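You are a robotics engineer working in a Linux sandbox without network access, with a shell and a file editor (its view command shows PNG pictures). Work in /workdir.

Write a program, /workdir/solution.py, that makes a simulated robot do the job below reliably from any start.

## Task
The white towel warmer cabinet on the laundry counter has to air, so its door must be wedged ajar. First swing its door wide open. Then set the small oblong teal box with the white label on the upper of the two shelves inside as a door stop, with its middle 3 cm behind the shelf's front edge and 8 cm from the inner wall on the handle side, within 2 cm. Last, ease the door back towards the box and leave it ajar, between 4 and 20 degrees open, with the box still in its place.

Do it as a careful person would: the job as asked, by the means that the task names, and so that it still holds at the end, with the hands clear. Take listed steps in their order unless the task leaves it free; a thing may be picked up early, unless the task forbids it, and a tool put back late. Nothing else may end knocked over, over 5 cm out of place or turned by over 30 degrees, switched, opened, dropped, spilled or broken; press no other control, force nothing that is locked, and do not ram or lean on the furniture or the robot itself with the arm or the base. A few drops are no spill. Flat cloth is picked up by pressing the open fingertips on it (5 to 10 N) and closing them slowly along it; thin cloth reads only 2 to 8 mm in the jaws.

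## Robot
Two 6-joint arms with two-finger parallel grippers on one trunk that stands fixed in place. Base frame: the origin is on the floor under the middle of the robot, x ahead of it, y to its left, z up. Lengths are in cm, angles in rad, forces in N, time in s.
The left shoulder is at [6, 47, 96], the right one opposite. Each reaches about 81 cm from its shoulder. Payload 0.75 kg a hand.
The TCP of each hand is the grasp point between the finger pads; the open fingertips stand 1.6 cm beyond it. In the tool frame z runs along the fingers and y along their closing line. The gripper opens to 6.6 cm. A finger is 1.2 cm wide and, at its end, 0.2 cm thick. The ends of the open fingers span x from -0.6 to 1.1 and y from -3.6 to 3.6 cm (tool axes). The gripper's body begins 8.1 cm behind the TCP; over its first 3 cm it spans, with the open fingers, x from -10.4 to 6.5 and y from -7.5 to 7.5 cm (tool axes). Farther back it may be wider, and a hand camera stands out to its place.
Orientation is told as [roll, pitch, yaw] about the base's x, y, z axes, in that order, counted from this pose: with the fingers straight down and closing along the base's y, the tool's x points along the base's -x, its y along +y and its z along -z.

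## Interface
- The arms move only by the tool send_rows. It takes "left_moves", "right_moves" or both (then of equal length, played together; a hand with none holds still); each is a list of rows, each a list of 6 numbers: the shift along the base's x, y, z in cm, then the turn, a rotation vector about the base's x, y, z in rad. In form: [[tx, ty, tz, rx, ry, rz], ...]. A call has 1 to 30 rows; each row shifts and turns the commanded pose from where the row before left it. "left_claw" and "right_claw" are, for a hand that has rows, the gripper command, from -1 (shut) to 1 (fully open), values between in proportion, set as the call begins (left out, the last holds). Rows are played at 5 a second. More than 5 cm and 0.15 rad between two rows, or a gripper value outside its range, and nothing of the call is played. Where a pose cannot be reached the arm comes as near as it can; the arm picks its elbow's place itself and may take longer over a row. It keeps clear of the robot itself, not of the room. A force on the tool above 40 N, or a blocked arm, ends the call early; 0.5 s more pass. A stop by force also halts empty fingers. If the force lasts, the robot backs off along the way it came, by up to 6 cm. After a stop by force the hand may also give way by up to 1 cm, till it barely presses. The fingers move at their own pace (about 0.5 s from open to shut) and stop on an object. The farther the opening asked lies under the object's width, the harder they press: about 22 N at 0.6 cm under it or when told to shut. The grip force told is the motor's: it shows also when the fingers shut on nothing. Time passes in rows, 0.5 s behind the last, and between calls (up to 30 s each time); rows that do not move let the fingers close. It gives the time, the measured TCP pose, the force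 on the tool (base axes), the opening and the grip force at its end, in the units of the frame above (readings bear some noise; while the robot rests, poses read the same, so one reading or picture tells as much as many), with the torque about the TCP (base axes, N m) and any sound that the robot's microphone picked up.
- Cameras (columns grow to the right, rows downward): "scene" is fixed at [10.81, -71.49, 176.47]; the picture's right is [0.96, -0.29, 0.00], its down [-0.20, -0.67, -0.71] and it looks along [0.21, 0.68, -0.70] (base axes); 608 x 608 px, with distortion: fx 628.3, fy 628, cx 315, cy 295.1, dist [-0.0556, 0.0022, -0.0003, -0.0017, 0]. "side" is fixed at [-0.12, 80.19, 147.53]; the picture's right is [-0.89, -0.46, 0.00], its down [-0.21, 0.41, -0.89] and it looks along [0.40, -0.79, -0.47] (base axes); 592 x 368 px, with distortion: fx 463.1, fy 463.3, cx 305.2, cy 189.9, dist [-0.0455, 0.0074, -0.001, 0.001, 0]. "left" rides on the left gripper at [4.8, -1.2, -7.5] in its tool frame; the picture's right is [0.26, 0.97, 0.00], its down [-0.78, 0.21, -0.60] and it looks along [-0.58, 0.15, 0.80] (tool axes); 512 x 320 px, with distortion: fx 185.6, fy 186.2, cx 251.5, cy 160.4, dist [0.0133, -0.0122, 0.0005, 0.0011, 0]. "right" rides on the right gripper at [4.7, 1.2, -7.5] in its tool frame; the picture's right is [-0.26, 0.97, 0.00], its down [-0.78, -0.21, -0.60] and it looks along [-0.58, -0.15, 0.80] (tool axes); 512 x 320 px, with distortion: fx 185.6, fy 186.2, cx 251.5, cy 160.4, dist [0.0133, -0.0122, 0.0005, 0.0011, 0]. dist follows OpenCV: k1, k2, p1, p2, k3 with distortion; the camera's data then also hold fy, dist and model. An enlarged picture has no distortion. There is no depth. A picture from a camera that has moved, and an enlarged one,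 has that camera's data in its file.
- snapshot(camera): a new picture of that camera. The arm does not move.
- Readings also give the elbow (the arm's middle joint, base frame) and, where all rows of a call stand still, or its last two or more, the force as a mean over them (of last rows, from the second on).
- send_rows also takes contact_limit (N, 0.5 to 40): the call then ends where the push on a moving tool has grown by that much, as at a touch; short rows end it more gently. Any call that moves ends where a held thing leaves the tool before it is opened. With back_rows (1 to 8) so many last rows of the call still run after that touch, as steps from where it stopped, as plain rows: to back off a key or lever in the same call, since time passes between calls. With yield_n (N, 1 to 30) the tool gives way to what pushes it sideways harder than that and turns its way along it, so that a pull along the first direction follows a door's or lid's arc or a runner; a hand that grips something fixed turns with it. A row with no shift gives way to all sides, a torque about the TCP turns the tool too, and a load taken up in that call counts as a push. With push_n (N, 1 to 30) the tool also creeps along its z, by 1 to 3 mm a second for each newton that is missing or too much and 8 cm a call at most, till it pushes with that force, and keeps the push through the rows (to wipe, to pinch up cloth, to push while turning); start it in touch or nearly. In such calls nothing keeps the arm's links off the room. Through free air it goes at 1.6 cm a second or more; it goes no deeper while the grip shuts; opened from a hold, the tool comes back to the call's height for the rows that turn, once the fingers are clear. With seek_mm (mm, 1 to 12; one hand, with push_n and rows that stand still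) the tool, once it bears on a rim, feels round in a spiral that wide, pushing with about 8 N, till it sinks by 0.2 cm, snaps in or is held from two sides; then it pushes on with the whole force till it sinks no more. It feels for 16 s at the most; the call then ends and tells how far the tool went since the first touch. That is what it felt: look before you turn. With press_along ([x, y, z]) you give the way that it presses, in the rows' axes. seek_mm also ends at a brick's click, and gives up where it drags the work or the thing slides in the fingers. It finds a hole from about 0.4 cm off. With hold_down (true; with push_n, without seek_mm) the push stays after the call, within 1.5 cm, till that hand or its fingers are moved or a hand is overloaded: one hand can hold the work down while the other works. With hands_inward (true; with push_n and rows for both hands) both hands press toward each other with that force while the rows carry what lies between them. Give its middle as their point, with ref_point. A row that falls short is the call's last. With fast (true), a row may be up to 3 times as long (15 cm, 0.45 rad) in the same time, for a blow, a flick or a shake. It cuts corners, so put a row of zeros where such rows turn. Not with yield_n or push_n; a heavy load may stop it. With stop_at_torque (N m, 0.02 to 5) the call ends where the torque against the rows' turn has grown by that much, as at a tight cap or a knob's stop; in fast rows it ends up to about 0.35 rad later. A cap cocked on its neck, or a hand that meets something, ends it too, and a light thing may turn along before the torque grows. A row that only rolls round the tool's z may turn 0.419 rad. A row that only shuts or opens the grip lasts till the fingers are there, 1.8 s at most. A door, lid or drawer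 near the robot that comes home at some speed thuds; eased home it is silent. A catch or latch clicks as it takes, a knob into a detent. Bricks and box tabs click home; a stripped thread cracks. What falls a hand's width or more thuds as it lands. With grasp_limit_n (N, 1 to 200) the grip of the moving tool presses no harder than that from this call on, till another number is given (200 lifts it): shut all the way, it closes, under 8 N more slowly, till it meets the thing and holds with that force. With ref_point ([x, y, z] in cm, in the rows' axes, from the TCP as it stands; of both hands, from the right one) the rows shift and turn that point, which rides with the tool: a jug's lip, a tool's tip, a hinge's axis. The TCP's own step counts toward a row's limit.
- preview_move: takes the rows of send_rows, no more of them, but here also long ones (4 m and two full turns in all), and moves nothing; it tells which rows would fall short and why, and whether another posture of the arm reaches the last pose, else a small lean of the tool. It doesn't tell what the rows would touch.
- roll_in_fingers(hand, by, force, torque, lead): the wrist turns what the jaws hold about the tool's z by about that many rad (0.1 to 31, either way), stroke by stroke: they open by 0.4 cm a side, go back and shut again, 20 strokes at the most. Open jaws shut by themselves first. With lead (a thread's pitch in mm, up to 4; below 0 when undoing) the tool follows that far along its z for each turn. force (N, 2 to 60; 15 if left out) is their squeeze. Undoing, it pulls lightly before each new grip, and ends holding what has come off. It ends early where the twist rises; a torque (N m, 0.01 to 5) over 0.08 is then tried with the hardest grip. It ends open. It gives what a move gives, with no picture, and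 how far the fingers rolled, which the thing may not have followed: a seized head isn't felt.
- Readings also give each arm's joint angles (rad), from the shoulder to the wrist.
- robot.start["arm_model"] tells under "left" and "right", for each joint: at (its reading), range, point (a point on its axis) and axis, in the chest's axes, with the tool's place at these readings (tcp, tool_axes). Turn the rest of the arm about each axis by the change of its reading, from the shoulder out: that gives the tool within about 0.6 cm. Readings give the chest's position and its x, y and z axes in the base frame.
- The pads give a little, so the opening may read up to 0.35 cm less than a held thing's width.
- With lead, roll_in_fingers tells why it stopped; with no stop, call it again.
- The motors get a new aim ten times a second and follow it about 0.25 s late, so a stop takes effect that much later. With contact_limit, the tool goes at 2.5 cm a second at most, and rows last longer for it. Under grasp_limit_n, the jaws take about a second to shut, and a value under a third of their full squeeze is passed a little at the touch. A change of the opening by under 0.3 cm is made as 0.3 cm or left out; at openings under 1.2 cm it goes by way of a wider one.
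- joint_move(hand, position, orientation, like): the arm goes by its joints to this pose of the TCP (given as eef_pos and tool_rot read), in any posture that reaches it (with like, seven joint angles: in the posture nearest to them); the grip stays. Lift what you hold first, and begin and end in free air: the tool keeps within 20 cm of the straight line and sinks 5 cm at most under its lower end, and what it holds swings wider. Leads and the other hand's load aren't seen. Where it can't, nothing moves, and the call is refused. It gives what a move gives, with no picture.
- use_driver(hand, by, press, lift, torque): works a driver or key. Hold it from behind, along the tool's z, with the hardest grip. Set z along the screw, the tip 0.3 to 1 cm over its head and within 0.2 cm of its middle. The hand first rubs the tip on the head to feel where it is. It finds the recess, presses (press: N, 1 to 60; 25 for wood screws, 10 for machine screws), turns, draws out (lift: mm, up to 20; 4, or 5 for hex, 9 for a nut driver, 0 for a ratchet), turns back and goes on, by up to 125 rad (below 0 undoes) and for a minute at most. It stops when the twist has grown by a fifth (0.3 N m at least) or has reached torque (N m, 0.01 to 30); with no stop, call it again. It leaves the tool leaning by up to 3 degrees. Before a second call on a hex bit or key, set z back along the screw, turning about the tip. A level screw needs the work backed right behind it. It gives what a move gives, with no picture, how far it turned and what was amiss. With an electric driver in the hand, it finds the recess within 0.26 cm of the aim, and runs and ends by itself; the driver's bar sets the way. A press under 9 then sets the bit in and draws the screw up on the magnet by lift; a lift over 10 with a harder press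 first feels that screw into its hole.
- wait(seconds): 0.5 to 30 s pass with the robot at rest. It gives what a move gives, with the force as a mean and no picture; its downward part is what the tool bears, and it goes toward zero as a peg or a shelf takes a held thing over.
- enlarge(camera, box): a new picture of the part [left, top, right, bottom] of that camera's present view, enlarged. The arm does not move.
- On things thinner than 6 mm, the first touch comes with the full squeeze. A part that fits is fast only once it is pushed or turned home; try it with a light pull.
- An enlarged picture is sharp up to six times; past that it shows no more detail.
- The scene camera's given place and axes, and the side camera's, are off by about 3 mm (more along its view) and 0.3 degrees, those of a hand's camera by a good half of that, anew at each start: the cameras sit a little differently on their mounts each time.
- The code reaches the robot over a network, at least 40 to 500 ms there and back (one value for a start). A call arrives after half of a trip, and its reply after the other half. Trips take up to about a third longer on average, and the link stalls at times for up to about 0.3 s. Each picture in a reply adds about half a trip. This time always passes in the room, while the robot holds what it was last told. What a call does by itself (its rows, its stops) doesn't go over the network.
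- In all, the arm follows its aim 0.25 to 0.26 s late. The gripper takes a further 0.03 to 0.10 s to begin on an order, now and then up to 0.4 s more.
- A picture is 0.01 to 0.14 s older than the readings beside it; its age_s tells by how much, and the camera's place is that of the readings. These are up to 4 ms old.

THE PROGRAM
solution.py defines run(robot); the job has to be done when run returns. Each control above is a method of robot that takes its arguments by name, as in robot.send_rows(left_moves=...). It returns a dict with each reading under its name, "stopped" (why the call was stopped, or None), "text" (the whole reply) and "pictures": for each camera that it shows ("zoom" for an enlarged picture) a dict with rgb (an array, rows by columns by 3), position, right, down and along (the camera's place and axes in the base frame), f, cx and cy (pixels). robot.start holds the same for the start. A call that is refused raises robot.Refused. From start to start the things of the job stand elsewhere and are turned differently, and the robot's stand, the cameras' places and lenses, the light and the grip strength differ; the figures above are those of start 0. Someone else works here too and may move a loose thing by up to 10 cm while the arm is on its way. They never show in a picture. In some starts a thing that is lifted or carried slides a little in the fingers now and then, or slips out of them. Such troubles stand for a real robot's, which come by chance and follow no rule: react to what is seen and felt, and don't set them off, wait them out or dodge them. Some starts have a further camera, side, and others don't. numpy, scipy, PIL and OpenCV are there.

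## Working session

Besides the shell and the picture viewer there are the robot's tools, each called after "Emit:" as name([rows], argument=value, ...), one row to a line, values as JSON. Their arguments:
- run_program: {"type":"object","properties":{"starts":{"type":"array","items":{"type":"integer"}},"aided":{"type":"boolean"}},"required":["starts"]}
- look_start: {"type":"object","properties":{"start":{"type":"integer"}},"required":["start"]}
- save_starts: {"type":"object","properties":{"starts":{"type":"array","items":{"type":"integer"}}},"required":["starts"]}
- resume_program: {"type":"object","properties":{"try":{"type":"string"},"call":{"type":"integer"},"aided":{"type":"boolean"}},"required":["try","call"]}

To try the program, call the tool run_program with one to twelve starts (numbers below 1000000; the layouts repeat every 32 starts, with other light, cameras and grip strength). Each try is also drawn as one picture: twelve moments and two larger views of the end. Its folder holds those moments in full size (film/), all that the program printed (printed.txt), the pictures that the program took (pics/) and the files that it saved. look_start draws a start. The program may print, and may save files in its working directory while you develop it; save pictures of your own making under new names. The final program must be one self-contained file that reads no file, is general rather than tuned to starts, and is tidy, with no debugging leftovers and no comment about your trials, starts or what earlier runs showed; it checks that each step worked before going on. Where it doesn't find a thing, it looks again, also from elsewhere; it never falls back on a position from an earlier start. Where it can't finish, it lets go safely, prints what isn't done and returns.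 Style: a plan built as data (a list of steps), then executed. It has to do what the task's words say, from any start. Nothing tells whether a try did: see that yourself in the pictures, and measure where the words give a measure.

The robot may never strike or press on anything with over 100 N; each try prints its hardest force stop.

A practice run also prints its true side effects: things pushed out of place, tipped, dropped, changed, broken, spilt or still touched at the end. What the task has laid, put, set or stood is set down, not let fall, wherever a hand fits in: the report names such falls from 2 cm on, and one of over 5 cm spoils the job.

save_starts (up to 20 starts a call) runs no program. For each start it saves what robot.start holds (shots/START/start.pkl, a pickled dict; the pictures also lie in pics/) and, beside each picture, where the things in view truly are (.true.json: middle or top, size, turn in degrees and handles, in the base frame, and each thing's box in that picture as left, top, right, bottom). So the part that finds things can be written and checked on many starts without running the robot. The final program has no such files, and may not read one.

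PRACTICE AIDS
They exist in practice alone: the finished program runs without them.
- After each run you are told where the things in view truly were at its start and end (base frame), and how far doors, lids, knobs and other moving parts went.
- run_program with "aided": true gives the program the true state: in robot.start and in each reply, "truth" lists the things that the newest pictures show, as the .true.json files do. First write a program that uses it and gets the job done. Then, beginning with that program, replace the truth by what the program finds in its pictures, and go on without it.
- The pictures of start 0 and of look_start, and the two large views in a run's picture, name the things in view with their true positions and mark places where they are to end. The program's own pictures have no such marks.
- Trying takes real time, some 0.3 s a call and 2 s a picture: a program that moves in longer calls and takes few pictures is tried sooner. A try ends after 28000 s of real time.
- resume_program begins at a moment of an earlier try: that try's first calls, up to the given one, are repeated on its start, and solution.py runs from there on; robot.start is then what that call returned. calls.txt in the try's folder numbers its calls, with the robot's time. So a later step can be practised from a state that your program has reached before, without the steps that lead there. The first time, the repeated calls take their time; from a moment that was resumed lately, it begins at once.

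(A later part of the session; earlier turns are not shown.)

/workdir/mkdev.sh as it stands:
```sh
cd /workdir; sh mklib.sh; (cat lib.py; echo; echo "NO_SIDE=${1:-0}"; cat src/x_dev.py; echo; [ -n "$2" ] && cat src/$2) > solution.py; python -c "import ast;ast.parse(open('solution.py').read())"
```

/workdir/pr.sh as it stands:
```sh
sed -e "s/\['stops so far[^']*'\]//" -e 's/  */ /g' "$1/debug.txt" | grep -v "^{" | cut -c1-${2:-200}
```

```bash
cd /workdir && for d in runs/01[0-9]*/ runs/02[0-5]*/; do if [ -f $d/debug.txt ] && grep -q "did not work: set the box" $d/debug.txt; then echo "== $d"; sed -e "s/\['stops so far[^']*'\]//" -e 's/  */ /g' $d/debug.txt | grep -B4 -A3 "did not work: set the box" | cut -c1-170; fi; done | head -230
```

```text
== runs/016_start1/
 held #61 [-2.77 -0. -0.09] dip 29.7 -> [ 51.15 -28.42 84.59] yaw 0.5 pitch 1.4 merit 57 ([50.5, -29.2, 84.5], -90.0, 2)
 #62 t132 r 2 [ 47.6 -30.2 83.1] F [-8 -6 11] w 5.52 32.8 [ 0.6 0.4 2.3 -2.2 0.7 2.8] 
 #63 t135 r 6 [ 47.7 -30.2 83.1] F [-1 1 -1] w 6.61 0.1 [ 0.6 0.4 2.3 -2.2 0.7 2.8] 
 #64 t138 r 12 [ 40. -30.1 86.3] F [ 8 6 -11] w 6.61 0.1 [ 0.8 0.2 2.5 -2. 0.8 2.7] 
did not work: set the box on the upper shelf
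 door #66 96.0 lead 50 expected 96.0 true 96.8
 search box #66 (array([ 51.15, -28.68, 83.56]), 0, 0) merit 248 ([50.8, -29.4, 83.7], -91.0, 0)
done: find the box
== runs/016_start26/
 #44 t91 r 4 [ 41. -27.2 86.6] F [ 2 5 -12] w 5.54 32.4 [ 0.9 0.3 2.4 -1.8 0.8 2.5] 
 held #45 [-2.75 0. 0.3 ] dip 30.0 -> [ 42.68 -25.73 86.57] yaw -0.2 pitch 0.9 merit 55 ([43.2, -25.2, 86.6], -90.0, 1)
done: pick up the box
 #46 t95 r 13 [ 45.6 -20.6 94.6] F [-2 -3 -1] w 0.0 24.8 [ 0.9 0.2 2. -1.4 0.8 2. ] ['stopped in row 6 (right hand): the held thing left the tool; the commanded pose is n
did not work: set the box on the upper shelf
 door #49 96.0 lead 59 expected 96.5 true 96.2
 search box #49 (array([ 45.93, -22.67, 83.36]), 174, 0) merit 129 ([46.3, -22.1, 83.7], -96.0, 0)
done: find the box
== runs/017_start5/
 #44 t92 l 5 [42.6 -3.8 85. ] F [ 8 -18 -9] w 5.68 0.5 [ 1.2 0.9 1.1 -1.2 1.1 1.8] 
 held #45 [-3.45 -0. 1.22] dip 31.7 -> [45.94 -3.07 83.77] yaw -1.4 pitch -1.2 merit 42 ([45.8, -3.6, 83.8], -90.0, 0)
done: pick up the box
 #46 t97 l 15 [47.7 6.1 99.5] F [-2 6 -1] w 0.0 20.8 [ 1. 0.5 1.4 -1.2 1. 1.6] ['stopped in row 10 (left hand): the held thing left the tool; the commanded pose is now th
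did not work: set the box on the upper shelf
 door #49 96.5 lead 108 expected 96.5 true 97.3
 search box #49 (array([42.09, 0.64, 83.64]), 13, 0) merit 141 ([42.4, 0.6, 83.7], -77.0, 0)
done: find the box
== runs/018_start13/
 #46 t96 r 5 [ 38.2 -27.2 85.2] F [ -1 1 -13] w 5.52 33.3 [ 0.8 0.2 2.5 -1.9 0.6 2.5] 
 held #47 [-3.49 -0. -0.32] dip 35.2 -> [ 42.19 -28.66 86.59] yaw 0.7 pitch 0.7 merit 54 ([43.3, -28.7, 86.4], -90.0, 1)
done: pick up the box
 #48 t99 r 15 [ 42.9 -19.2 94. ] F [0 0 1] w 0.0 23.1 [ 0.9 0.2 2.1 -1.4 0.6 1.9] ['stopped in row 7 (right hand): the held thing left the tool; the commanded pose is now
did not work: set the box on the upper shelf
 door #51 95.5 lead 109 expected 95.5 true 95.5
 search box #51 (array([ 44.26, -23.82, 83.54]), -5, 0) merit 251 ([45.9, -23.8, 83.7], -96.0, 0)
done: find the box
== runs/022_start0/
 #66 t129 l 2 [36.7 2.3 87.1] F [-1 5 2] w 5.62 19.9 [ 1.2 0.6 1.5 -0.9 1. 1.8] 
 #67 t130 l 2 [36.4 2.4 86. ] F [ 0 -3 3] w 5.62 19.1 [ 1.2 0.6 1.5 -0.9 1. 1.8] 
 #68 t132 l 6 [36.3 2.5 85.9] F [0 2 3] w 6.59 0.0 [ 1.2 0.6 1.5 -0.9 1. 1.8] 
 #69 t135 l 10 [29.6 2.3 90. ] F [ 4 -10 -6] w 6.59 0.1 [ 1.4 0.5 1.5 -0.8 1.2 1.8] 
did not work: set the box on the upper shelf
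 door #71 97.0 lead 87 expected 97.0 true 97.7
 search box #71 (array([38.49, 1.22, 83.66]), 1, -1) merit 287 ([38.6, 1.1, 83.7], -90.0, 0)
done: find the box
--
DROP at 0.37 [-16.3 -39.7 92.8]
 #85 t161 l 6 [41.7 6.9 91.2] F [ 4 -11 -6] w 6.59 0.0 [ 1.1 0.5 1.6 -1.2 1. 1.9] 
 #86 t163 l 6 [41.7 6.9 91.2] F [ 4 -8 -5] w 0.0 17.0 [ 1.1 0.5 1.6 -1.2 1. 1.9] 
 #87 t166 l 10 [ 51.9 15.1 103.6] F [ 0 -2 -7] w 0.0 16.7 [ 0.8 0.3 1.5 -1. 0.8 1.4] 
did not work: set the box on the upper shelf
 door #90 97.0 lead 66 expected 97.0 true 97.7
 search box #90 (array([43.7 , 3.64, 83.63]), 12, 0) merit 285 ([43.8, 3.5, 83.7], -78.0, 0)
done: find the box
--
DROP at 0.90 [ -7.4 -32.7 103.3]
 #105 t198 l 6 [ 50.4 13.4 101.7] F [ 2 -3 -6] w 6.59 0.0 [ 0.9 0.3 1.5 -1. 0.9 1.5] ['heard: thud']
 #106 t201 l 6 [ 50.4 13.4 101.8] F [ 4 -6 -4] w 0.0 15.9 [ 0.9 0.3 1.5 -1. 0.9 1.5] 
 #107 t202 l 2 [ 51.5 15.1 103.9] F [ 11 -14 -1] w 0.0 15.9 [ 0.8 0.3 1.5 -1. 0.8 1.5] 
did not work: set the box on the upper shelf
 door #110 97.0 lead 64 expected 97.0 true 97.7
 search box #110 (array([51.32, 12.03, 83.62]), 0, -1) merit 238 ([51.4, 11.8, 83.7], -90.0, 0)
done: find the box
== runs/022_start1/
DROP at 1.57 [ 0.6 -30.5 105.8]
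 #61 t126 r 6 [ 62.2 -16.2 105.7] F [-8 -6 -2] w 6.61 0.0 [ 0.6 0.5 1.1 -0.6 0.8 0.8] ['heard: thud, thud, thud']
 #62 t129 r 6 [ 62.2 -16.2 105.7] F [-14 -10 -4] w 0.0 25.8 [ 0.6 0.5 1.1 -0.6 0.8 0.8] 
 #64 t132 r 9 [ 55.4 -16.4 104. ] F [16 14 1] w 0.0 25.3 [ 0.7 0.3 1.4 -0.7 0.8 1. ] 
did not work: set the box on the upper shelf
 door #66 96.0 lead 47 expected 96.0 true 96.9
 search box #66 (array([39.87, 11.21, 83.73]), 74, 0) merit 22 ([-4.0, -92.8, 2.8], 28.0, 90)
 #67 t138 r 8 [ 41. -26.6 105.3] F [11 9 2] w 0.0 25.1 [ 0.6 -0.1 1.7 -0.2 1.1 0.7] 
== runs/022_start2/
DROP at 0.42 [-12. -41.1 93.4]
 #50 t89 r 6 [ 44.4 -21.7 92.6] F [ 2 4 -7] w 6.6 0.0 [ 0.8 0.2 2.1 -1.4 0.6 2. ] 
 #51 t91 r 6 [ 44.5 -21.7 92.7] F [ 3 1 -6] w 0.0 20.3 [ 0.8 0.2 2.1 -1.4 0.6 2. ] 
 #52 t93 r 9 [ 49.9 -11.4 106. ] F [ -9 -13 -4] w 0.0 20.4 [ 0.9 0.3 1.5 -0.9 0.8 1.3] 
did not work: set the box on the upper shelf
 door #55 96.0 lead 91 expected 96.0 true 96.6
 search box #55 (array([ 50.91, -22.22, 86.39]), 35, -90) merit 196 ([51.2, -21.5, 86.5], -89.0, 90)
done: find the box
--
DROP at 1.45 [ -1.5 -30.7 105.2]
 #76 t131 r 6 [ 56.4 -11. 104.9] F [-10 -10 -1] w 6.6 0.1 [ 0.8 0.5 1.2 -1. 0.9 1.3] ['heard: thud, thud']
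 #77 t134 r 6 [ 56.4 -11. 104.9] F [-8 -7 0] w 0.0 21.3 [ 0.8 0.5 1.2 -1. 0.9 1.3] 
 #79 t136 r 7 [ 51.6 -11.1 103.2] F [13 14 0] w 0.0 20.7 [ 0.9 0.4 1.4 -1. 0.9 1.4] 
did not work: set the box on the upper shelf
 door #81 96.0 lead 92 expected 96.0 true 96.6
 search box #81 (array([ 31.73, -24.31, 83.8 ]), 20, 0) merit 19 ([31.1, -45.3, 2.8], -97.0, 90)
 #82 t140 r 8 [ 35.7 -21.9 105.4] F [ 8 11 2] w 0.0 21.2 [ 0.8 -0.1 1.7 -0.3 1.2 1. ] 
== runs/022_start3/
DROP at 0.59 [ -9.7 -38.1 97.4]
 #52 t96 r 6 [ 46.9 -20. 96.8] F [-2 -4 -3] w 6.6 0.1 [ 0.8 0.2 2. -1.2 0.7 1.7] ['heard: thud']
 #53 t98 r 6 [ 46.9 -19.8 96.8] F [ 0 3 -2] w 0.0 24.8 [ 0.8 0.2 2. -1.2 0.6 1.7] 
 #54 t100 r 6 [ 50.1 -12.8 105.4] F [-10 -12 -4] w 0.0 24.8 [ 0.9 0.3 1.5 -0.9 0.8 1.3] 
did not work: set the box on the upper shelf
 door #57 96.0 lead 84 expected 96.0 true 95.8
 search box #57 (array([ 49.49, -18.54, 83.58]), 2, -1) merit 205 ([50.3, -18.5, 83.7], -89.0, 0)
done: find the box
--
DROP at 1.01 [ -6.7 -30.7 105.5]
 #76 t132 r 6 [ 50.2 -12.2 105.2] F [2 2 5] w 6.6 0.0 [ 0.9 0.3 1.4 -0.8 1. 1.3] ['heard: thud']
 #77 t134 r 6 [ 50.2 -12.2 105.1] F [-1 1 3] w 0.0 25.1 [ 0.9 0.3 1.4 -0.8 1. 1.3] 
 #79 t135 r 3 [ 50.3 -12. 105.2] F [4 6 5] w 0.0 24.9 [ 0.9 0.3 1.4 -0.8 0.9 1.2] 
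did not work: set the box on the upper shelf
 door #81 96.0 lead 81 expected 96.0 true 95.8
 search box #81 (array([ 55.36, -10.87, 83.6 ]), 1, -1) merit 167 ([56.2, -10.9, 83.7], -90.0, 0)
done: find the box
--
DROP at 0.45 [ -4.7 -30.5 93.8]
 #96 t161 r 6 [ 52.7 -12.1 93.7] F [ 2 1 -9] w 6.6 0.1 [ 0.9 0.5 1.5 -1.1 0.8 1.6] ['heard: thud']
 #97 t163 r 6 [ 52.7 -12.1 93.9] F [ 3 2 -7] w 0.0 24.8 [ 0.9 0.5 1.5 -1.1 0.8 1.6] 
 #98 t165 r 6 [ 51.2 -11.7 105.2] F [ 2 -1 -8] w 0.0 25.2 [ 0.9 0.4 1.4 -0.9 0.9 1.3] 
did not work: set the box on the upper shelf
 door #101 96.0 lead 80 expected 96.0 true 95.8
 search box #101 (array([ 55.08, -11.54, 83.61]), 176, 1) merit 187 ([55.9, -11.5, 83.7], -95.0, 0)
done: find the box
== runs/022_start7/
DROP at 1.45 [ -1.6 -30.3 107.6]
 #53 t94 l 6 [ 56.2 15.3 106.7] F [1 0 0] w 6.6 0.0 [ 0.8 0.4 1.4 -1. 0.8 1.3] ['heard: thud, thud']
 #54 t97 l 6 [ 56.2 15.3 106.8] F [ 2 -1 0] w 0.0 18.1 [ 0.8 0.4 1.4 -1. 0.8 1.3] 
 #56 t99 l 8 [ 51.8 14.2 103.9] F [ 14 -14 0] w 0.0 17.8 [ 0.9 0.3 1.5 -1.1 0.8 1.4] 
did not work: set the box on the upper shelf
 door #58 96.5 lead 42 expected 96.5 true 97.1
 search box #58 (array([33.48, 26.03, 83.54]), 82, 0) merit 26 ([29.4, 30.1, 2.8], 52.0, 90)
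 #59 t104 l 8 [ 35.9 3.8 105.1] F [-11 22 -10] w 0.0 18.8 [ 1.1 0.5 1. -0.3 1.5 1.1] 
== runs/022_start8/
 #65 t115 r 2 [51.1 -0.8 82.9] F [2 6 6] w 5.54 30.4 [ 1. 0.9 1. -0.9 0.9 1.4] 
 #66 t116 r 1 [51.1 -0.8 82.9] F [2 6 9] w 5.54 31.5 [ 1. 0.9 1. -0.9 0.9 1.4] 
 #67 t118 r 6 [51.1 -0.8 82.6] F [2 5 8] w 6.58 0.0 [ 1. 0.9 1. -0.9 0.9 1.4] 
 #68 t121 r 9 [44.9 -1.9 86.2] F [12 19 -6] w 6.6 0.0 [ 1.1 0.8 1.3 -0.9 0.9 1.5] 
did not work: set the box on the upper shelf
 door #70 96.0 lead 101 expected 96.0 true 97.1
 search box #70 (array([50.16, -0.54, 83.55]), 7, 0) merit 137 ([50.1, 0.0, 83.7], -83.0, 0)
done: find the box
--
DROP at 1.87 [ 4.3 -30.5 107.3]
 #91 t163 l 6 [ 65.9 13.4 107. ] F [-16 12 -4] w 6.55 0.1 [ 0.6 0.6 1. -0.7 0.6 0.8] ['heard: thud']
 #92 t165 l 6 [ 66. 13.4 107.2] F [-18 12 -5] w 0.0 23.5 [ 0.6 0.6 0.9 -0.7 0.6 0.7] 
 #94 t168 l 13 [ 55.5 13. 104.6] F [ 15 -14 0] w 0.0 24.4 [ 0.8 0.4 1.5 -1. 0.6 1.2] 
did not work: set the box on the upper shelf
 door #96 96.0 lead 100 expected 96.0 true 97.1
 search box #96 (array([60.12, 32.11, 83.66]), 150, 0) merit 39 ([60.0, 32.4, 83.7], 59.0, 0)
 #97 t173 l 8 [ 40.8 2.6 106.1] F [-12 23 -12] w 0.0 24.4 [ 1. 0.7 0.6 -0.4 1.6 1. ] 
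== runs/023_start2025/
 held #62 [-3.77 0. -0.57] dip 43.7 -> [45.67 1.27 84.89] yaw -0.3 pitch -0.4 merit 58 ([45.7, 1.8, 85.8], -91.0, 5)
 #63 t138 r 2 [41.8 1.2 83. ] F [0 2 3] w 5.54 32.6 [ 1.2 0.8 1.2 -1. 0.9 1.7] 
 #64 t141 r 6 [41.8 1.1 83. ] F [ -3 -10 0] w 6.59 0.0 [ 1.2 0.8 1.2 -1. 0.9 1.7] 
 #65 t144 r 10 [35.5 0.8 87. ] F [ 8 20 -8] w 6.59 0.1 [ 1.3 0.7 1.3 -0.9 1.1 1.7] 
did not work: set the box on the upper shelf
 door #67 97.0 lead 108 expected 97.0 true 97.2
 search box #67 (array([45.85, 2.3 , 83.15]), 3, 0) merit 238 ([45.8, 1.8, 83.7], -87.0, 0)
done: find the box
== runs/024_start2033/
 held #74 [-2.82 -0. 0.72] dip 36.2 -> [ 51.59 -28.11 84.84] yaw -0.0 pitch 0.7 merit 53 ([51.1, -29.3, 85.1], -91.0, 1)
 #75 t139 r 2 [ 47.4 -28.4 84.2] F [4 1 4] w 5.51 29.9 [ 0.6 0.4 2.3 -2.1 0.5 2.6] 
 #76 t142 r 6 [ 47.4 -28.4 84.2] F [ 2 0 -1] w 6.59 0.0 [ 0.6 0.4 2.3 -2.1 0.6 2.6] 
 #77 t144 r 9 [ 40.2 -28.6 88.6] F [10 8 -9] w 6.59 0.1 [ 0.8 0.1 2.4 -1.8 0.6 2.3] 
did not work: set the box on the upper shelf
 door #79 96.0 lead 59 expected 96.0 true 96.2
 search box #79 (array([ 51.11, -28.43, 83.7 ]), -1, -1) merit 297 ([50.9, -29.2, 83.7], -92.0, 0)
done: find the box
== runs/025_start2038/
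 #47 t86 l 4 [44.4 -2. 85.2] F [ 5 -13 -10] w 5.54 26.0 [ 1.2 0.9 1.1 -1.2 1. 1.9] 
 held #48 [-2.64 0. -0.39] dip 30.8 -> [46.12 -2.46 85.35] yaw -1.3 pitch -0.5 merit 49 ([45.7, -2.5, 85.0], -91.0, 2)
done: pick up the box
 #49 t91 l 14 [ 50.2 9.1 100.9] F [ 3 -3 0] w 0.0 20.1 [ 1. 0.4 1.4 -1.1 0.9 1.6] ['stopped in row 11 (left hand): the held thing left the tool; the commanded pose is now
did not work: set the box on the upper shelf
 door #52 100.5 lead 60 expected 100.5 true 100.6
 search box #52 (array([46.38, 1.83, 83.59]), -10, 0) merit 185 ([46.3, 1.7, 83.7], -99.0, 0)
done: find the box
--
 held #76 [-4.19 0. -5.18] dip 24.5 -> [47.39 0.48 95.36] yaw -1.5 pitch 5.0 merit 27 ([42.8, 0.2, 87.0], -91.0, 52)
 #77 t138 l 30 [44.1 0.5 90.7] F [-1 3 -1] w 5.58 26.2 [ 1.2 0.7 1.4 -1.3 1. 2. ] ["stopped in row 5 (left hand): the force on the tool changed by as much as was asked; t
 #78 t140 l 6 [44.1 0.5 90.6] F [ 1 -3 0] w 6.56 0.0 [ 1.2 0.7 1.4 -1.3 1. 2. ] 
 #79 t143 l 10 [36.1 0.7 93.7] F [ 6 -17 -6] w 6.56 0.0 [ 1.3 0.6 1.5 -1.3 1.1 2. ] 
did not work: set the box on the upper shelf
 door #81 100.5 lead 68 expected 100.5 true 100.6
 search box #81 (array([40.84, 0.36, 83.74]), -3, -1) merit 221 ([40.9, 0.0, 83.7], -92.0, 0)
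done: find the box
--
 #92 t162 l 4 [39.7 0.6 85.6] F [ 5 -14 -10] w 5.54 26.1 [ 1.2 0.8 1.5 -1.3 1. 2.1] 
 held #93 [-2.58 0. -0.54] dip 30.3 -> [41.25 0.31 85.98] yaw -3.2 pitch 0.6 merit 59 ([40.9, 0.1, 85.6], -93.0, 2)
done: pick up the box
 #94 t166 l 14 [44.1 5. 93. ] F [ 1 -1 0] w 0.0 19.3 [ 1.1 0.6 1.5 -1.3 1. 1.9] ['stopped in row 5 (left hand): the held thing left the tool; the commanded pose is now th
did not work: set the box on the upper shelf
 door #97 100.5 lead 65 expected 100.5 true 100.6
 search box #97 (array([43.21, 2.45, 83.73]), 2, -1) merit 185 ([43.2, 2.2, 83.7], -87.0, 0)
done: find the box
```

```bash
cd /workdir && sh mkdev.sh 0 && tail -3 solution.py | cut -c1-100 && cat rstat.py
```

```text
        pickle.dump(spy.log,open('log.pkl','wb'))
        print('END',{h:((a.offsets/DEG).round(1),(a.shoulder-a.mount).round(1)) for h,a in J[0].arms

import sys,re,glob,pickle,os
import numpy as np
for d in sys.argv[1:]:
    t=open(d+'/debug.txt').read()
    cams=sorted({f.split('_')[-1][:-4] for f in os.listdir(d+'/pics') if f.endswith('.png')})
    cab=re.search(r'cabinet .* merit (\d+) lead (-?\d+)',t).groups()
    doors=[(float(a),float(l),float(tr) if tr!='None' else np.nan) for a,l,tr in re.findall(r'door #\d+ ([-\d.]+) lead (-?\d+) expected [-\d.]+ true (\S+)',t)]
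    doors=np.array(doors)
    looks=[int(x) for x in re.findall(r'look #.* merit (-?\d+)',t)]
    boxes=[int(x) for x in re.findall(r'  box #.* merit (-?\d+)',t)]
    sb=[int(x) for x in re.findall(r'search box #.* merit (-?\d+)',t)]
    held=[int(x) for x in re.findall(r'held #.* merit (-?\d+)',t)]
    F=[(np.linalg.norm([float(v) for v in f.split()]),n) for n,f in re.findall(r'#(\d+) t\d+ .* F \[([-\d ]+)\]',t)]
    push=re.findall(r'plan push ([-\d.]+) (\w)\w+ .* (\d+)\n',t)
    print(d[5:],'side' if 'side' in cams else 'NOSIDE','cab',cab,'doorlead',doors[:,1].min(),'derr %.1f'%np.nanmax(abs(doors[:,0]-doors[:,2])),'look',min(looks),'box',sorted(boxes)[:2],'sb',min(sb),'held',sorted(held)[:3],'F %.0f #%s'%max(F),' '.join('%s%s>%s'%(b,a,c) for a,b,c in push), re.search(r'cpu \d+',t).group())
```

Emit:
run_program(starts=[4000,4001,4002,4003,4004,4005,4006,4007,4008,4009,4010,4011], aided=true)

```text
start 4000: the program ran to its end; ended at 200 s after 87 calls; force stops 0; side effects: none; picture: runs/029_start4000/film.png
truly, at the start (base frame, cm): towel warmer door middle [61.3, 23.9, 100.9], turned to 0.0 degrees (shut 0.0, open 110.0); slide box middle [44.0, -0.8, 83.7], turned -90.0 degrees
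truly, at the end (base frame, cm): towel warmer door middle [57.6, 24.0, 100.9], turned to 10.3 degrees (shut 0.0, open 110.0); slide box middle [66.9, 13.8, 103.5], turned -90.0 degrees; top towel warmer shelf top [75.8, 24.0, 100.8], turned -90.0 degrees; dish cloth middle [77.1, 23.8, 115.1], its own corners [[67.7, 33.7, 115.1], [67.1, 14.9, 115.1], [86.0, 14.3, 115.2], [86.5, 33.0, 115.2]], 100% lying open
truly, parts that move: towel warmer door turns from 0 (shut) to 110 (open) degrees: 0 at the start, 0 to 97.2 on the way, 10.3 at the end; towel warmer switch turns from -7 (shut) to 7 (open) degrees: -7 at the start, -7 to -7 on the way, -7 at the end; cleaning top drawer slides from 0 (shut) to 360 (open) mm: 0 at the start, 0 to 0 on the way, 0 at the end

start 4001: the program ran to its end; ended at 189 s after 101 calls; force stops 0; side effects: none; picture: runs/029_start4001/film.png
truly, at the start (base frame, cm): towel warmer door middle [66.3, -6.1, 100.9], turned to 0.0 degrees (shut 0.0, open 110.0); slide box middle [48.3, -30.3, 83.7], turned -90.0 degrees
truly, at the end (base frame, cm): towel warmer door middle [62.2, -6.0, 100.9], turned to 11.3 degrees (shut 0.0, open 110.0); slide box middle [71.4, -16.4, 103.5], turned -89.0 degrees; wrapped soap middle [66.7, -52.0, 82.4], turned 180.0 degrees; towel warmer switch middle [66.3, -21.0, 84.4], turned to -7.0 degrees (shut -7.0, open 7.0)
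truly, parts that move: towel warmer door turns from 0 (shut) to 110 (open) degrees: 0 at the start, 0 to 96.3 on the way, 11.3 at the end; towel warmer switch turns from -7 (shut) to 7 (open) degrees: -7 at the start, -7 to -7 on the way, -7 at the end; cleaning top drawer slides from 0 (shut) to 360 (open) mm: 0 at the start, 0 to 0 on the way, 0 at the end

start 4002: the program ran to its end; ended at 209 s after 99 calls; force stops 0; side effects: none; picture: runs/029_start4002/film.png
truly, at the start (base frame, cm): towel warmer door middle [61.3, -1.1, 100.9], turned to 0.0 degrees (shut 0.0, open 110.0); slide box middle [44.2, -27.8, 83.7], turned -90.0 degrees
truly, at the end (base frame, cm): towel warmer door middle [57.4, -1.0, 100.9], turned to 10.7 degrees (shut 0.0, open 110.0); slide box middle [66.8, -10.9, 103.5], turned -86.0 degrees; wrapped soap middle [60.0, -46.3, 82.4], turned -180.0 degrees; towel warmer switch middle [61.4, -16.0, 84.4], turned to -7.0 degrees (shut -7.0, open 7.0)
truly, parts that move: towel warmer door turns from 0 (shut) to 110 (open) degrees: 0 at the start, 0 to 96.6 on the way, 10.7 at the end; towel warmer switch turns from -7 (shut) to 7 (open) degrees: -7 at the start, -7 to -7 on the way, -7 at the end; cleaning top drawer slides from 0 (shut) to 360 (open) mm: 0 at the start, 0 to 0 on the way, 0 at the end

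start 4003: the program ran to its end; ended at 237 s after 100 calls; force stops 0; side effects: none; picture: runs/029_start4003/film.png
truly, at the start (base frame, cm): towel warmer door middle [61.3, -1.1, 100.9], turned to 0.0 degrees (shut 0.0, open 110.0); slide box middle [45.5, -28.1, 83.7], turned -90.0 degrees
truly, at the end (base frame, cm): towel warmer door middle [57.1, -1.0, 100.9], turned to 11.5 degrees (shut 0.0, open 110.0); slide box middle [66.7, -11.3, 103.5], turned -83.0 degrees; wrapped soap middle [61.2, -47.0, 82.4], turned 180.0 degrees; towel warmer switch middle [61.3, -16.0, 84.4], turned to -7.0 degrees (shut -7.0, open 7.0)
truly, parts that move: towel warmer door turns from 0 (shut) to 110 (open) degrees: 0 at the start, 0 to 96 on the way, 11.5 at the end; towel warmer switch turns from -7 (shut) to 7 (open) degrees: -7 at the start, -7 to -7 on the way, -7 at the end; cleaning top drawer slides from 0 (shut) to 360 (open) mm: 0 at the start, 0 to 0 on the way, 0 at the end

start 4004: the program ran to its end; ended at 225 s after 101 calls; force stops 0; side effects: none; picture: runs/029_start4004/film.png
truly, at the start (base frame, cm): towel warmer door middle [61.3, -1.1, 100.9], turned to 0.0 degrees (shut 0.0, open 110.0); slide box middle [43.6, -26.9, 83.7], turned -90.0 degrees; towel warmer switch middle [61.3, -16.0, 84.4], turned to -7.0 degrees (shut -7.0, open 7.0)
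truly, at the end (base frame, cm): towel warmer door middle [57.3, -1.0, 100.9], turned to 11.0 degrees (shut 0.0, open 110.0); slide box middle [66.6, -11.1, 103.5], turned -91.0 degrees; wrapped soap middle [60.0, -45.4, 82.4], turned 180.0 degrees; towel warmer switch middle [61.3, -16.0, 84.4], turned to -7.0 degrees (shut -7.0, open 7.0)
truly, parts that move: towel warmer door turns from 0 (shut) to 110 (open) degrees: 0 at the start, 0 to 96 on the way, 11 at the end; towel warmer switch turns from -7 (shut) to 7 (open) degrees: -7 at the start, -7 to -7 on the way, -7 at the end; cleaning top drawer slides from 0 (shut) to 360 (open) mm: 0 at the start, 0 to 0 on the way, 0 at the end

start 4005: the program ran to its end; ended at 171 s after 86 calls; force stops 0; side effects: none; picture: runs/029_start4005/film.png
truly, at the start (base frame, cm): towel warmer door middle [61.3, 23.9, 100.9], turned to 0.0 degrees (shut 0.0, open 110.0); slide box middle [45.7, -3.4, 83.7], turned -90.0 degrees
truly, at the end (base frame, cm): towel warmer door middle [57.3, 24.0, 100.9], turned to 11.0 degrees (shut 0.0, open 110.0); slide box middle [66.8, 13.8, 103.5], turned -88.0 degrees; top towel warmer shelf top [75.8, 24.0, 100.8], turned -90.0 degrees; dish cloth middle [77.1, 23.8, 115.1], its own corners [[67.7, 33.7, 115.1], [67.1, 14.9, 115.1], [86.0, 14.3, 115.2], [86.5, 33.0, 115.2]], 100% lying open
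truly, parts that move: towel warmer door turns from 0 (shut) to 110 (open) degrees: 0 at the start, 0 to 97.1 on the way, 11 at the end; towel warmer switch turns from -7 (shut) to 7 (open) degrees: -7 at the start, -7 to -7 on the way, -7 at the end; cleaning top drawer slides from 0 (shut) to 360 (open) mm: 0 at the start, 0 to 0 on the way, 0 at the end

start 4006: the program ran to its end; ended at 226 s after 98 calls; force stops 0; side effects: none; picture: runs/029_start4006/film.png
truly, at the start (base frame, cm): towel warmer door middle [61.3, -1.1, 100.9], turned to 0.0 degrees (shut 0.0, open 110.0); slide box middle [44.1, -26.3, 83.7], turned -90.0 degrees
truly, at the end (base frame, cm): towel warmer door middle [57.5, -1.0, 100.9], turned to 10.6 degrees (shut 0.0, open 110.0); slide box middle [66.8, -11.2, 103.5], turned -85.0 degrees; wrapped soap middle [60.0, -48.9, 82.4], turned 180.0 degrees; towel warmer switch middle [61.3, -16.0, 84.4], turned to -7.0 degrees (shut -7.0, open 7.0)
truly, parts that move: towel warmer door turns from 0 (shut) to 110 (open) degrees: 0 at the start, 0 to 96.3 on the way, 10.6 at the end; towel warmer switch turns from -7 (shut) to 7 (open) degrees: -7 at the start, -7 to -7 on the way, -7 at the end; cleaning top drawer slides from 0 (shut) to 360 (open) mm: 0 at the start, 0 to 0 on the way, 0 at the end

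start 4007: the program ran to its end; ended at 176 s after 98 calls; force stops 0; side effects: none; picture: runs/029_start4007/film.png
truly, at the start (base frame, cm): towel warmer door middle [61.3, 23.9, 100.9], turned to 0.0 degrees (shut 0.0, open 110.0); slide box middle [44.8, -2.2, 83.7], turned -90.0 degrees
truly, at the end (base frame, cm): towel warmer door middle [57.6, 24.0, 100.9], turned to 10.2 degrees (shut 0.0, open 110.0); slide box middle [66.9, 13.8, 103.5], turned -91.0 degrees; top towel warmer shelf top [75.8, 24.0, 100.8], turned -90.0 degrees; dish cloth middle [77.1, 23.8, 115.1], its own corners [[67.7, 33.7, 115.1], [67.1, 14.9, 115.1], [86.0, 14.3, 115.2], [86.5, 33.0, 115.2]], 100% lying open
truly, parts that move: towel warmer door turns from 0 (shut) to 110 (open) degrees: 0 at the start, 0 to 95.5 on the way, 10.2 at the end; towel warmer switch turns from -7 (shut) to 7 (open) degrees: -7 at the start, -7 to -7 on the way, -7 at the end; cleaning top drawer slides from 0 (shut) to 360 (open) mm: 0 at the start, 0 to 0 on the way, 0 at the end
did not work: pick up the box

start 4008: the program ran to its end; ended at 172 s after 87 calls; force stops 0; side effects: none; picture: runs/029_start4008/film.png
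truly, at the start (base frame, cm): towel warmer door middle [66.3, 23.9, 100.9], turned to 0.0 degrees (shut 0.0, open 110.0); slide box middle [49.1, -2.7, 83.7], turned -90.0 degrees
truly, at the end (base frame, cm): towel warmer door middle [62.4, 24.0, 100.9], turned to 10.9 degrees (shut 0.0, open 110.0); slide box middle [71.8, 14.0, 103.5], turned -99.0 degrees; top towel warmer shelf top [80.8, 24.0, 100.8], turned -90.0 degrees; dish cloth middle [82.1, 23.8, 115.1], its own corners [[72.7, 33.7, 115.1], [72.1, 14.9, 115.1], [91.0, 14.3, 115.2], [91.5, 33.0, 115.2]], 100% lying open
truly, parts that move: towel warmer door turns from 0 (shut) to 110 (open) degrees: 0 at the start, 0 to 96.4 on the way, 10.9 at the end; towel warmer switch turns from -7 (shut) to 7 (open) degrees: -7 at the start, -7 to -7 on the way, -7 at the end; cleaning top drawer slides from 0 (shut) to 360 (open) mm: 0 at the start, 0 to 0 on the way, 0 at the end

start 4009: the program ran to its end; ended at 319 s after 139 calls; force stops 0; side effects: none; picture: runs/029_start4009/film.png
truly, at the start (base frame, cm): towel warmer door middle [61.3, 23.9, 100.9], turned to 0.0 degrees (shut 0.0, open 110.0); slide box middle [45.7, -2.8, 83.7], turned -90.0 degrees
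truly, at the end (base frame, cm): towel warmer door middle [57.2, 24.0, 100.9], turned to 11.2 degrees (shut 0.0, open 110.0); slide box middle [66.9, 13.7, 103.5], turned -90.0 degrees; top towel warmer shelf top [75.8, 24.0, 100.8], turned -90.0 degrees; dish cloth middle [77.1, 23.8, 115.1], its own corners [[67.7, 33.7, 115.1], [67.1, 14.9, 115.1], [86.0, 14.3, 115.2], [86.5, 33.0, 115.2]], 100% lying open; towel warmer switch middle [61.4, 9.0, 84.4], turned to -7.0 degrees (shut -7.0, open 7.0)
truly, parts that move: towel warmer door turns from 0 (shut) to 110 (open) degrees: 0 at the start, 0 to 96.9 on the way, 11.2 at the end; towel warmer switch turns from -7 (shut) to 7 (open) degrees: -7 at the start, -7 to -7 on the way, -7 at the end; cleaning top drawer slides from 0 (shut) to 360 (open) mm: 0 at the start, 0 to 0 on the way, 0 at the end
did not work: check the door and the box through the gap

start 4010: the program ran to its end; ended at 217 s after 95 calls; force stops 0; side effects: none; picture: runs/029_start4010/film.png
truly, at the start (base frame, cm): towel warmer door middle [61.3, -1.1, 100.9], turned to 0.0 degrees (shut 0.0, open 110.0); slide box middle [45.9, -28.7, 83.7], turned -90.0 degrees
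truly, at the end (base frame, cm): towel warmer door middle [57.2, -1.0, 100.9], turned to 11.3 degrees (shut 0.0, open 110.0); slide box middle [66.8, -11.0, 103.5], turned -85.0 degrees; wrapped soap middle [58.7, -47.0, 82.4], turned 180.0 degrees; towel warmer switch middle [61.3, -16.0, 84.4], turned to -7.0 degrees (shut -7.0, open 7.0)
truly, parts that move: towel warmer door turns from 0 (shut) to 110 (open) degrees: 0 at the start, 0 to 96.6 on the way, 11.3 at the end; towel warmer switch turns from -7 (shut) to 7 (open) degrees: -7 at the start, -7 to -7 on the way, -7 at the end; cleaning top drawer slides from 0 (shut) to 360 (open) mm: 0 at the start, 0 to 0 on the way, 0 at the end

start 4011: the program ran to its end; ended at 222 s after 102 calls; force stops 1, the hardest at 40 N; side effects: none; picture: runs/029_start4011/film.png
truly, at the start (base frame, cm): towel warmer door middle [61.3, -1.1, 100.9], turned to 0.0 degrees (shut 0.0, open 110.0); slide box middle [43.7, -25.9, 83.7], turned -90.0 degrees
truly, at the end (base frame, cm): towel warmer door middle [57.4, -1.0, 100.9], turned to 10.8 degrees (shut 0.0, open 110.0); slide box middle [66.6, -11.1, 103.5], turned -85.0 degrees; wrapped soap middle [60.0, -48.4, 82.4], turned 180.0 degrees; towel warmer switch middle [61.3, -16.0, 84.4], turned to -7.0 degrees (shut -7.0, open 7.0)
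truly, parts that move: towel warmer door turns from 0 (shut) to 110 (open) degrees: 0 at the start, 0 to 95.7 on the way, 10.8 at the end; towel warmer switch turns from -7 (shut) to 7 (open) degrees: -7 at the start, -7 to -7 on the way, -7 at the end; cleaning top drawer slides from 0 (shut) to 360 (open) mm: 0 at the start, 0 to 0 on the way, 0 at the end
did not work: ease the door back until it is ajar
```

```bash
cd /workdir && echo == 4009 && sh pr.sh runs/029_start4009 190 | sed -n '/done: check the box.s place/,$p' | head -90
```

```text
== 4009
done: check the box's place
 door #64 96.5 lead 20 expected 96.5 true 96.9
 plan push 2.4 left [ 39. 111.5 0.6] [ 0. 55. 0.] 11
 #65 t135 l 6 [ 43. 13.9 110.1] F [ 4 -5 -2] w 0.0 23.1 [ 1. 0.1 1.5 -0.8 1. 1.3] 
 #66 t146 l 15 [ 27.7 38.1 122.5] F [ 7 -3 5] w 0.0 23.3 [ 0.1 -0.5 1.5 0.4 1.8 -0.5] 
 #67 t150 l 15 [ 22.3 49.3 124.4] F [ 0 -6 -12] w 0.0 23.2 [-1.1 -0.8 1.7 0.7 1.9 -1.1] 
 #68 t154 l 14 [ 22.8 56.6 114. ] F [-3 1 7] w 0.0 23.4 [-1.2 -0.5 1.9 0.7 1.9 -1.7] 
 #69 t158 l 18 [ 21.9 41.4 112.1] F [3 6 8] w 0.0 23.0 [-0.5 -0.9 2.2 0.7 1.7 -1.2] 
 #70 t163 l 18 [ 25.3 26. 111.4] F [-4 7 -7] w 0.0 23.5 [ 0.8 -0.6 2.1 0.1 1.1 -0.1] 
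 #71 t167 l 18 [ 35.5 13.8 111.2] F [-8 10 -8] w 0.0 23.3 [ 0.9 -0.1 1.6 -0.1 1. 0.4] 
 #72 t172 l 17 [ 48.9 6.6 110.6] F [-17 17 -11] w 0.0 22.7 [ 0.8 0.5 0.8 -0.2 1.3 0.5] 
 door #74 14.0 lead 101 expected 14.0 true 14.0
 #75 t176 l 5 [ 51. 6.4 111.6] F [-20 20 -14] w 0.0 23.0 [ 0.8 0.6 0.6 -0.2 1.4 0.5] 
 #76 t177 l 5 [ 47.2 7.6 111.5] F [ 18 -19 11] w 0.0 22.7 [ 0.8 0.4 0.9 -0.2 1.3 0.5] 
 door #78 11.0 lead 103 expected 11.0 true 11.1
done: ease the door back until it is ajar
 #79 t182 l 7 [ 44.2 20.7 122.8] F [ 5 -5 -2] w 0.0 22.8 [ 0.7 0. 1.1 -0.2 1.3 0.5] 
 #80 t185 r 10 [ 40.6 -26.2 112.1] F [-10 -6 -6] w 6.61 0.0 [ 0.5 -0.1 1.6 0.1 1.2 -0. ] 
 #81 t188 r 9 [ 50.3 -7.1 108.4] F [-14 -12 -4] w 6.61 0.1 [ 0.6 0.3 1.3 0.4 0.8 -0.6] 
 look #82 [-0.09 1.17 -0.65] [-2.3 0.1 -1.1] merit 135
 door #84 11.0 lead 165 expected 11.0 true 11.1
 box #84 [ 67.23 14.16 103.42] yaw -0.6 pitch 1.4 merit 64 traced 0.73 ([66.9, 13.7, 103.5], -90.0, 0)
did not work: check the door and the box through the gap
 #85 t196 r 10 [ 49.3 -15.9 128.4] F [ 4 2 -6] w 6.61 0.1 [ 0.5 0. 1.2 0.4 0.8 -0.6] 
 #86 t198 l 6 [ 44.1 20.9 123.2] F [ 3 -3 0] w 6.61 0.2 [ 0.7 0. 1.1 -0.2 1.3 0.5] 
 #87 t200 l 7 [ 35.3 11.1 115.1] F [1 0 4] w 6.61 0.1 [ 1.1 -0. 1.5 -0.6 1.2 1.1] 
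 look #88 [ 0.08 -0.13 -0.01] [ 0.2 0.2 -0. ] merit 96
 #89 t204 l 5 [ 39.7 9.4 109.1] F [-2 0 4] w 6.61 0.0 [ 1. 0.1 1.5 -0.6 1. 1.1] 
 look #90 [-0.07 -0.09 0. ] [-0.1 -0.4 -0. ] merit 84
 #91 t206 l 4 [ 43.3 9.2 105.4] F [-10 11 -4] w 6.61 0.0 [ 1. 0.2 1.5 -0.6 0.9 1.1] 
 look #92 [-0.19 -0.06 -0.44] [-0.3 -1.2 -0.2] merit 72
 #93 t209 l 3 [ 45.9 8.5 103.3] F [-11 12 -3] w 6.61 0.0 [ 0.9 0.3 1.4 -0.6 0.9 1.1] 
 #94 t210 l 4 [ 48.4 7.8 101. ] F [-12 12 -3] w 6.61 0.1 [ 0.9 0.4 1.4 -0.6 0.8 1.1] 
 #95 t213 l 6 [ 48.6 7.9 101.1] F [-8 12 1] w 1.04 33.5 [ 0.9 0.4 1.4 -0.6 0.8 1.1] 
 #96 t216 l 11 [ 44. 9.6 101.2] F [ 8 -11 8] w 1.04 32.8 [ 0.9 0.2 1.7 -0.6 0.7 1. ] 
 #97 t219 l 12 [ 32.7 17.2 101.5] F [ 7 -11 2] w 1.04 32.9 [ 0.9 -0.3 2.2 -0.3 0.4 0.5] 
 #98 t222 l 12 [ 25. 29. 101.9] F [12 -7 -1] w 1.04 33.2 [ 0.4 -0.7 2.5 0.7 0.8 -0.9] 
 #99 t225 l 6 [ 24.9 29. 102. ] F [ 4 -6 -2] w 6.52 0.1 [ 0.4 -0.8 2.5 0.7 0.8 -0.9] 
 #100 t227 l 8 [ 22.6 33.4 107. ] F [ 3 -4 -8] w 6.52 0.2 [ 0.1 -0.9 2.4 0.7 1.2 -1. ] 
 door #102 59.5 lead 94 expected 60.1 true 60.2
 plan push 3.5 left [ 39. 111.5 0.6] [ 50. 90. -90.] 96
 #103 t233 l 6 [ 22.6 33.4 107.2] F [ 5 -2 1] w 0.0 23.4 [ 0. -0.9 2.4 0.7 1.2 -1.1] 
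 #104 t238 l 15 [ 30.6 30.8 121.9] F [ -7 4 -11] w 0.0 23.8 [ 0.3 -0.5 1.6 0.4 1.4 0.9] 
 #105 t242 l 15 [ 31.6 16.9 112.2] F [1 0 4] w 0.0 23.9 [0.8 0.1 1.2 0. 1.8 2.6] 
 #106 t246 l 16 [ 23.7 28.2 111.1] F [ 7 -9 6] w 0.0 24.3 [ 0.8 -0.3 1.7 0. 1.7 2.3] 
 #107 t250 l 16 [ 21.1 42.3 111.5] F [ 8 -4 7] w 0.0 23.7 [ 0.2 -0.6 1.9 0. 1.8 1.8] 
 door #109 95.0 lead 20 expected 92.8 true 94.5
 #110 t253 l 2 [ 20.7 43.1 111.6] F [ 7 -4 9] w 0.0 23.9 [ 0.2 -0.7 2. 0. 1.8 1.8] 
 #111 t255 l 5 [ 20.8 38.6 113. ] F [-6 5 -8] w 0.0 24.1 [ 0.5 -0.6 1.9 0. 1.8 2. ] 
 door #113 94.5 lead 19 expected 96.0 true 95.7
done: have the door wide open
 #114 t261 l 17 [ 43. 13.7 108.8] F [-8 10 -4] w 0.0 23.9 [ 1. 0.1 1.6 -0.8 1. 1.3] 
 #115 t263 l 6 [ 43.2 13.5 109. ] F [-6 8 -3] w 6.58 0.0 [ 1. 0.1 1.6 -0.8 1. 1.3] 
 look #116 [ 0.41 -0.07 0.22] [0.1 0.4 0.2] merit 117
 box #116 [ 66.77 13.64 103.33] yaw -0.7 pitch 1.0 merit 63 traced 1.00 ([66.9, 13.7, 103.5], -90.0, 0)
done: check the box's place
 door #118 96.0 lead 22 expected 94.5 true 95.7
 plan push 2.5 left [ 39. 111.5 0.6] [ 0. 55. 0.] 11
 #119 t271 l 6 [ 43.2 13.5 109. ] F [-3 4 1] w 0.0 24.9 [ 1. 0.1 1.5 -0.8 1. 1.3] 
 #120 t277 l 17 [ 23.2 39. 122.3] F [ 6 -2 9] w 0.0 25.1 [-0. -0.6 1.6 0.5 1.8 -0.8] 
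 #121 t281 l 16 [ 23.3 55.9 112.6] F [ 1 -1 4] w 0.0 25.0 [-1.1 -0.5 2. 0.7 1.9 -1.7] 
 #122 t285 l 18 [ 21.8 40.1 111.9] F [4 6 7] w 0.0 25.7 [-0.3 -0.9 2.2 0.6 1.6 -1.1] 
 #123 t290 l 17 [ 25.4 25.6 111.2] F [-4 7 -6] w 0.0 25.6 [ 0.8 -0.6 2.1 0.1 1.1 0. ] 
 #124 t294 l 17 [ 35.4 14.1 111. ] F [-6 11 -8] w 0.0 25.1 [ 0.9 -0.1 1.6 -0.2 1. 0.4] 
 #125 t298 l 17 [ 48.8 6.8 110.7] F [-16 16 -11] w 0.0 25.4 [ 0.8 0.5 0.9 -0.2 1.3 0.6] 
 door #127 14.0 lead 108 expected 14.0 true 14.2
 #128 t302 l 5 [ 50.9 6.3 111.6] F [-18 19 -14] w 0.0 24.9 [ 0.8 0.6 0.6 -0.2 1.4 0.6] 
 #129 t304 l 5 [ 47.3 7.6 111.4] F [ 18 -19 10] w 0.0 25.5 [ 0.8 0.4 0.9 -0.2 1.3 0.5] 
 door #131 11.0 lead 107 expected 11.0 true 11.2
done: ease the door back until it is ajar
 #132 t309 l 7 [ 44.2 20.7 122.8] F [ 12 -11 14] w 0.0 24.9 [ 0.7 0. 1.1 -0.2 1.3 0.5] 
 #133 t311 r 9 [ 50.4 -8.7 110.4] F [-11 -6 -3] w 6.61 0.0 [ 0.6 0.3 1.3 0.5 0.8 -0.7] 
 look #134 [-0.14 -0.01 -0.01] [-0.1 -0.5 0. ] merit 134
 door #136 11.0 lead 162 expected 11.0 true 11.2
 box #136 [ 66.96 13.97 103.38] yaw -0.2 pitch 0.9 merit 74 traced 0.90 ([66.9, 13.7, 103.5], -90.0, 0)
done: check the door and the box through the gap
 #137 t318 r 9 [ 42.2 -8.4 128.5] F [ 2 1 -8] w 6.61 0.2 [ 0.7 0. 1.2 0.5 0.8 -0.7] 
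 door #139 11.0 lead 123 expected 11.0 true 11.2
done: clear the hands
END {'left': (array([-0.5, 0.1, 0.3, 2.6, 1. , 3.2]), array([0.5, 0. , 0.2])), 'right': (array([ 1.1, 0.4, -0. , -4.2, -0.1, 3.3]), array([-0. , 0.9, 0.1]))} cpu 62
```

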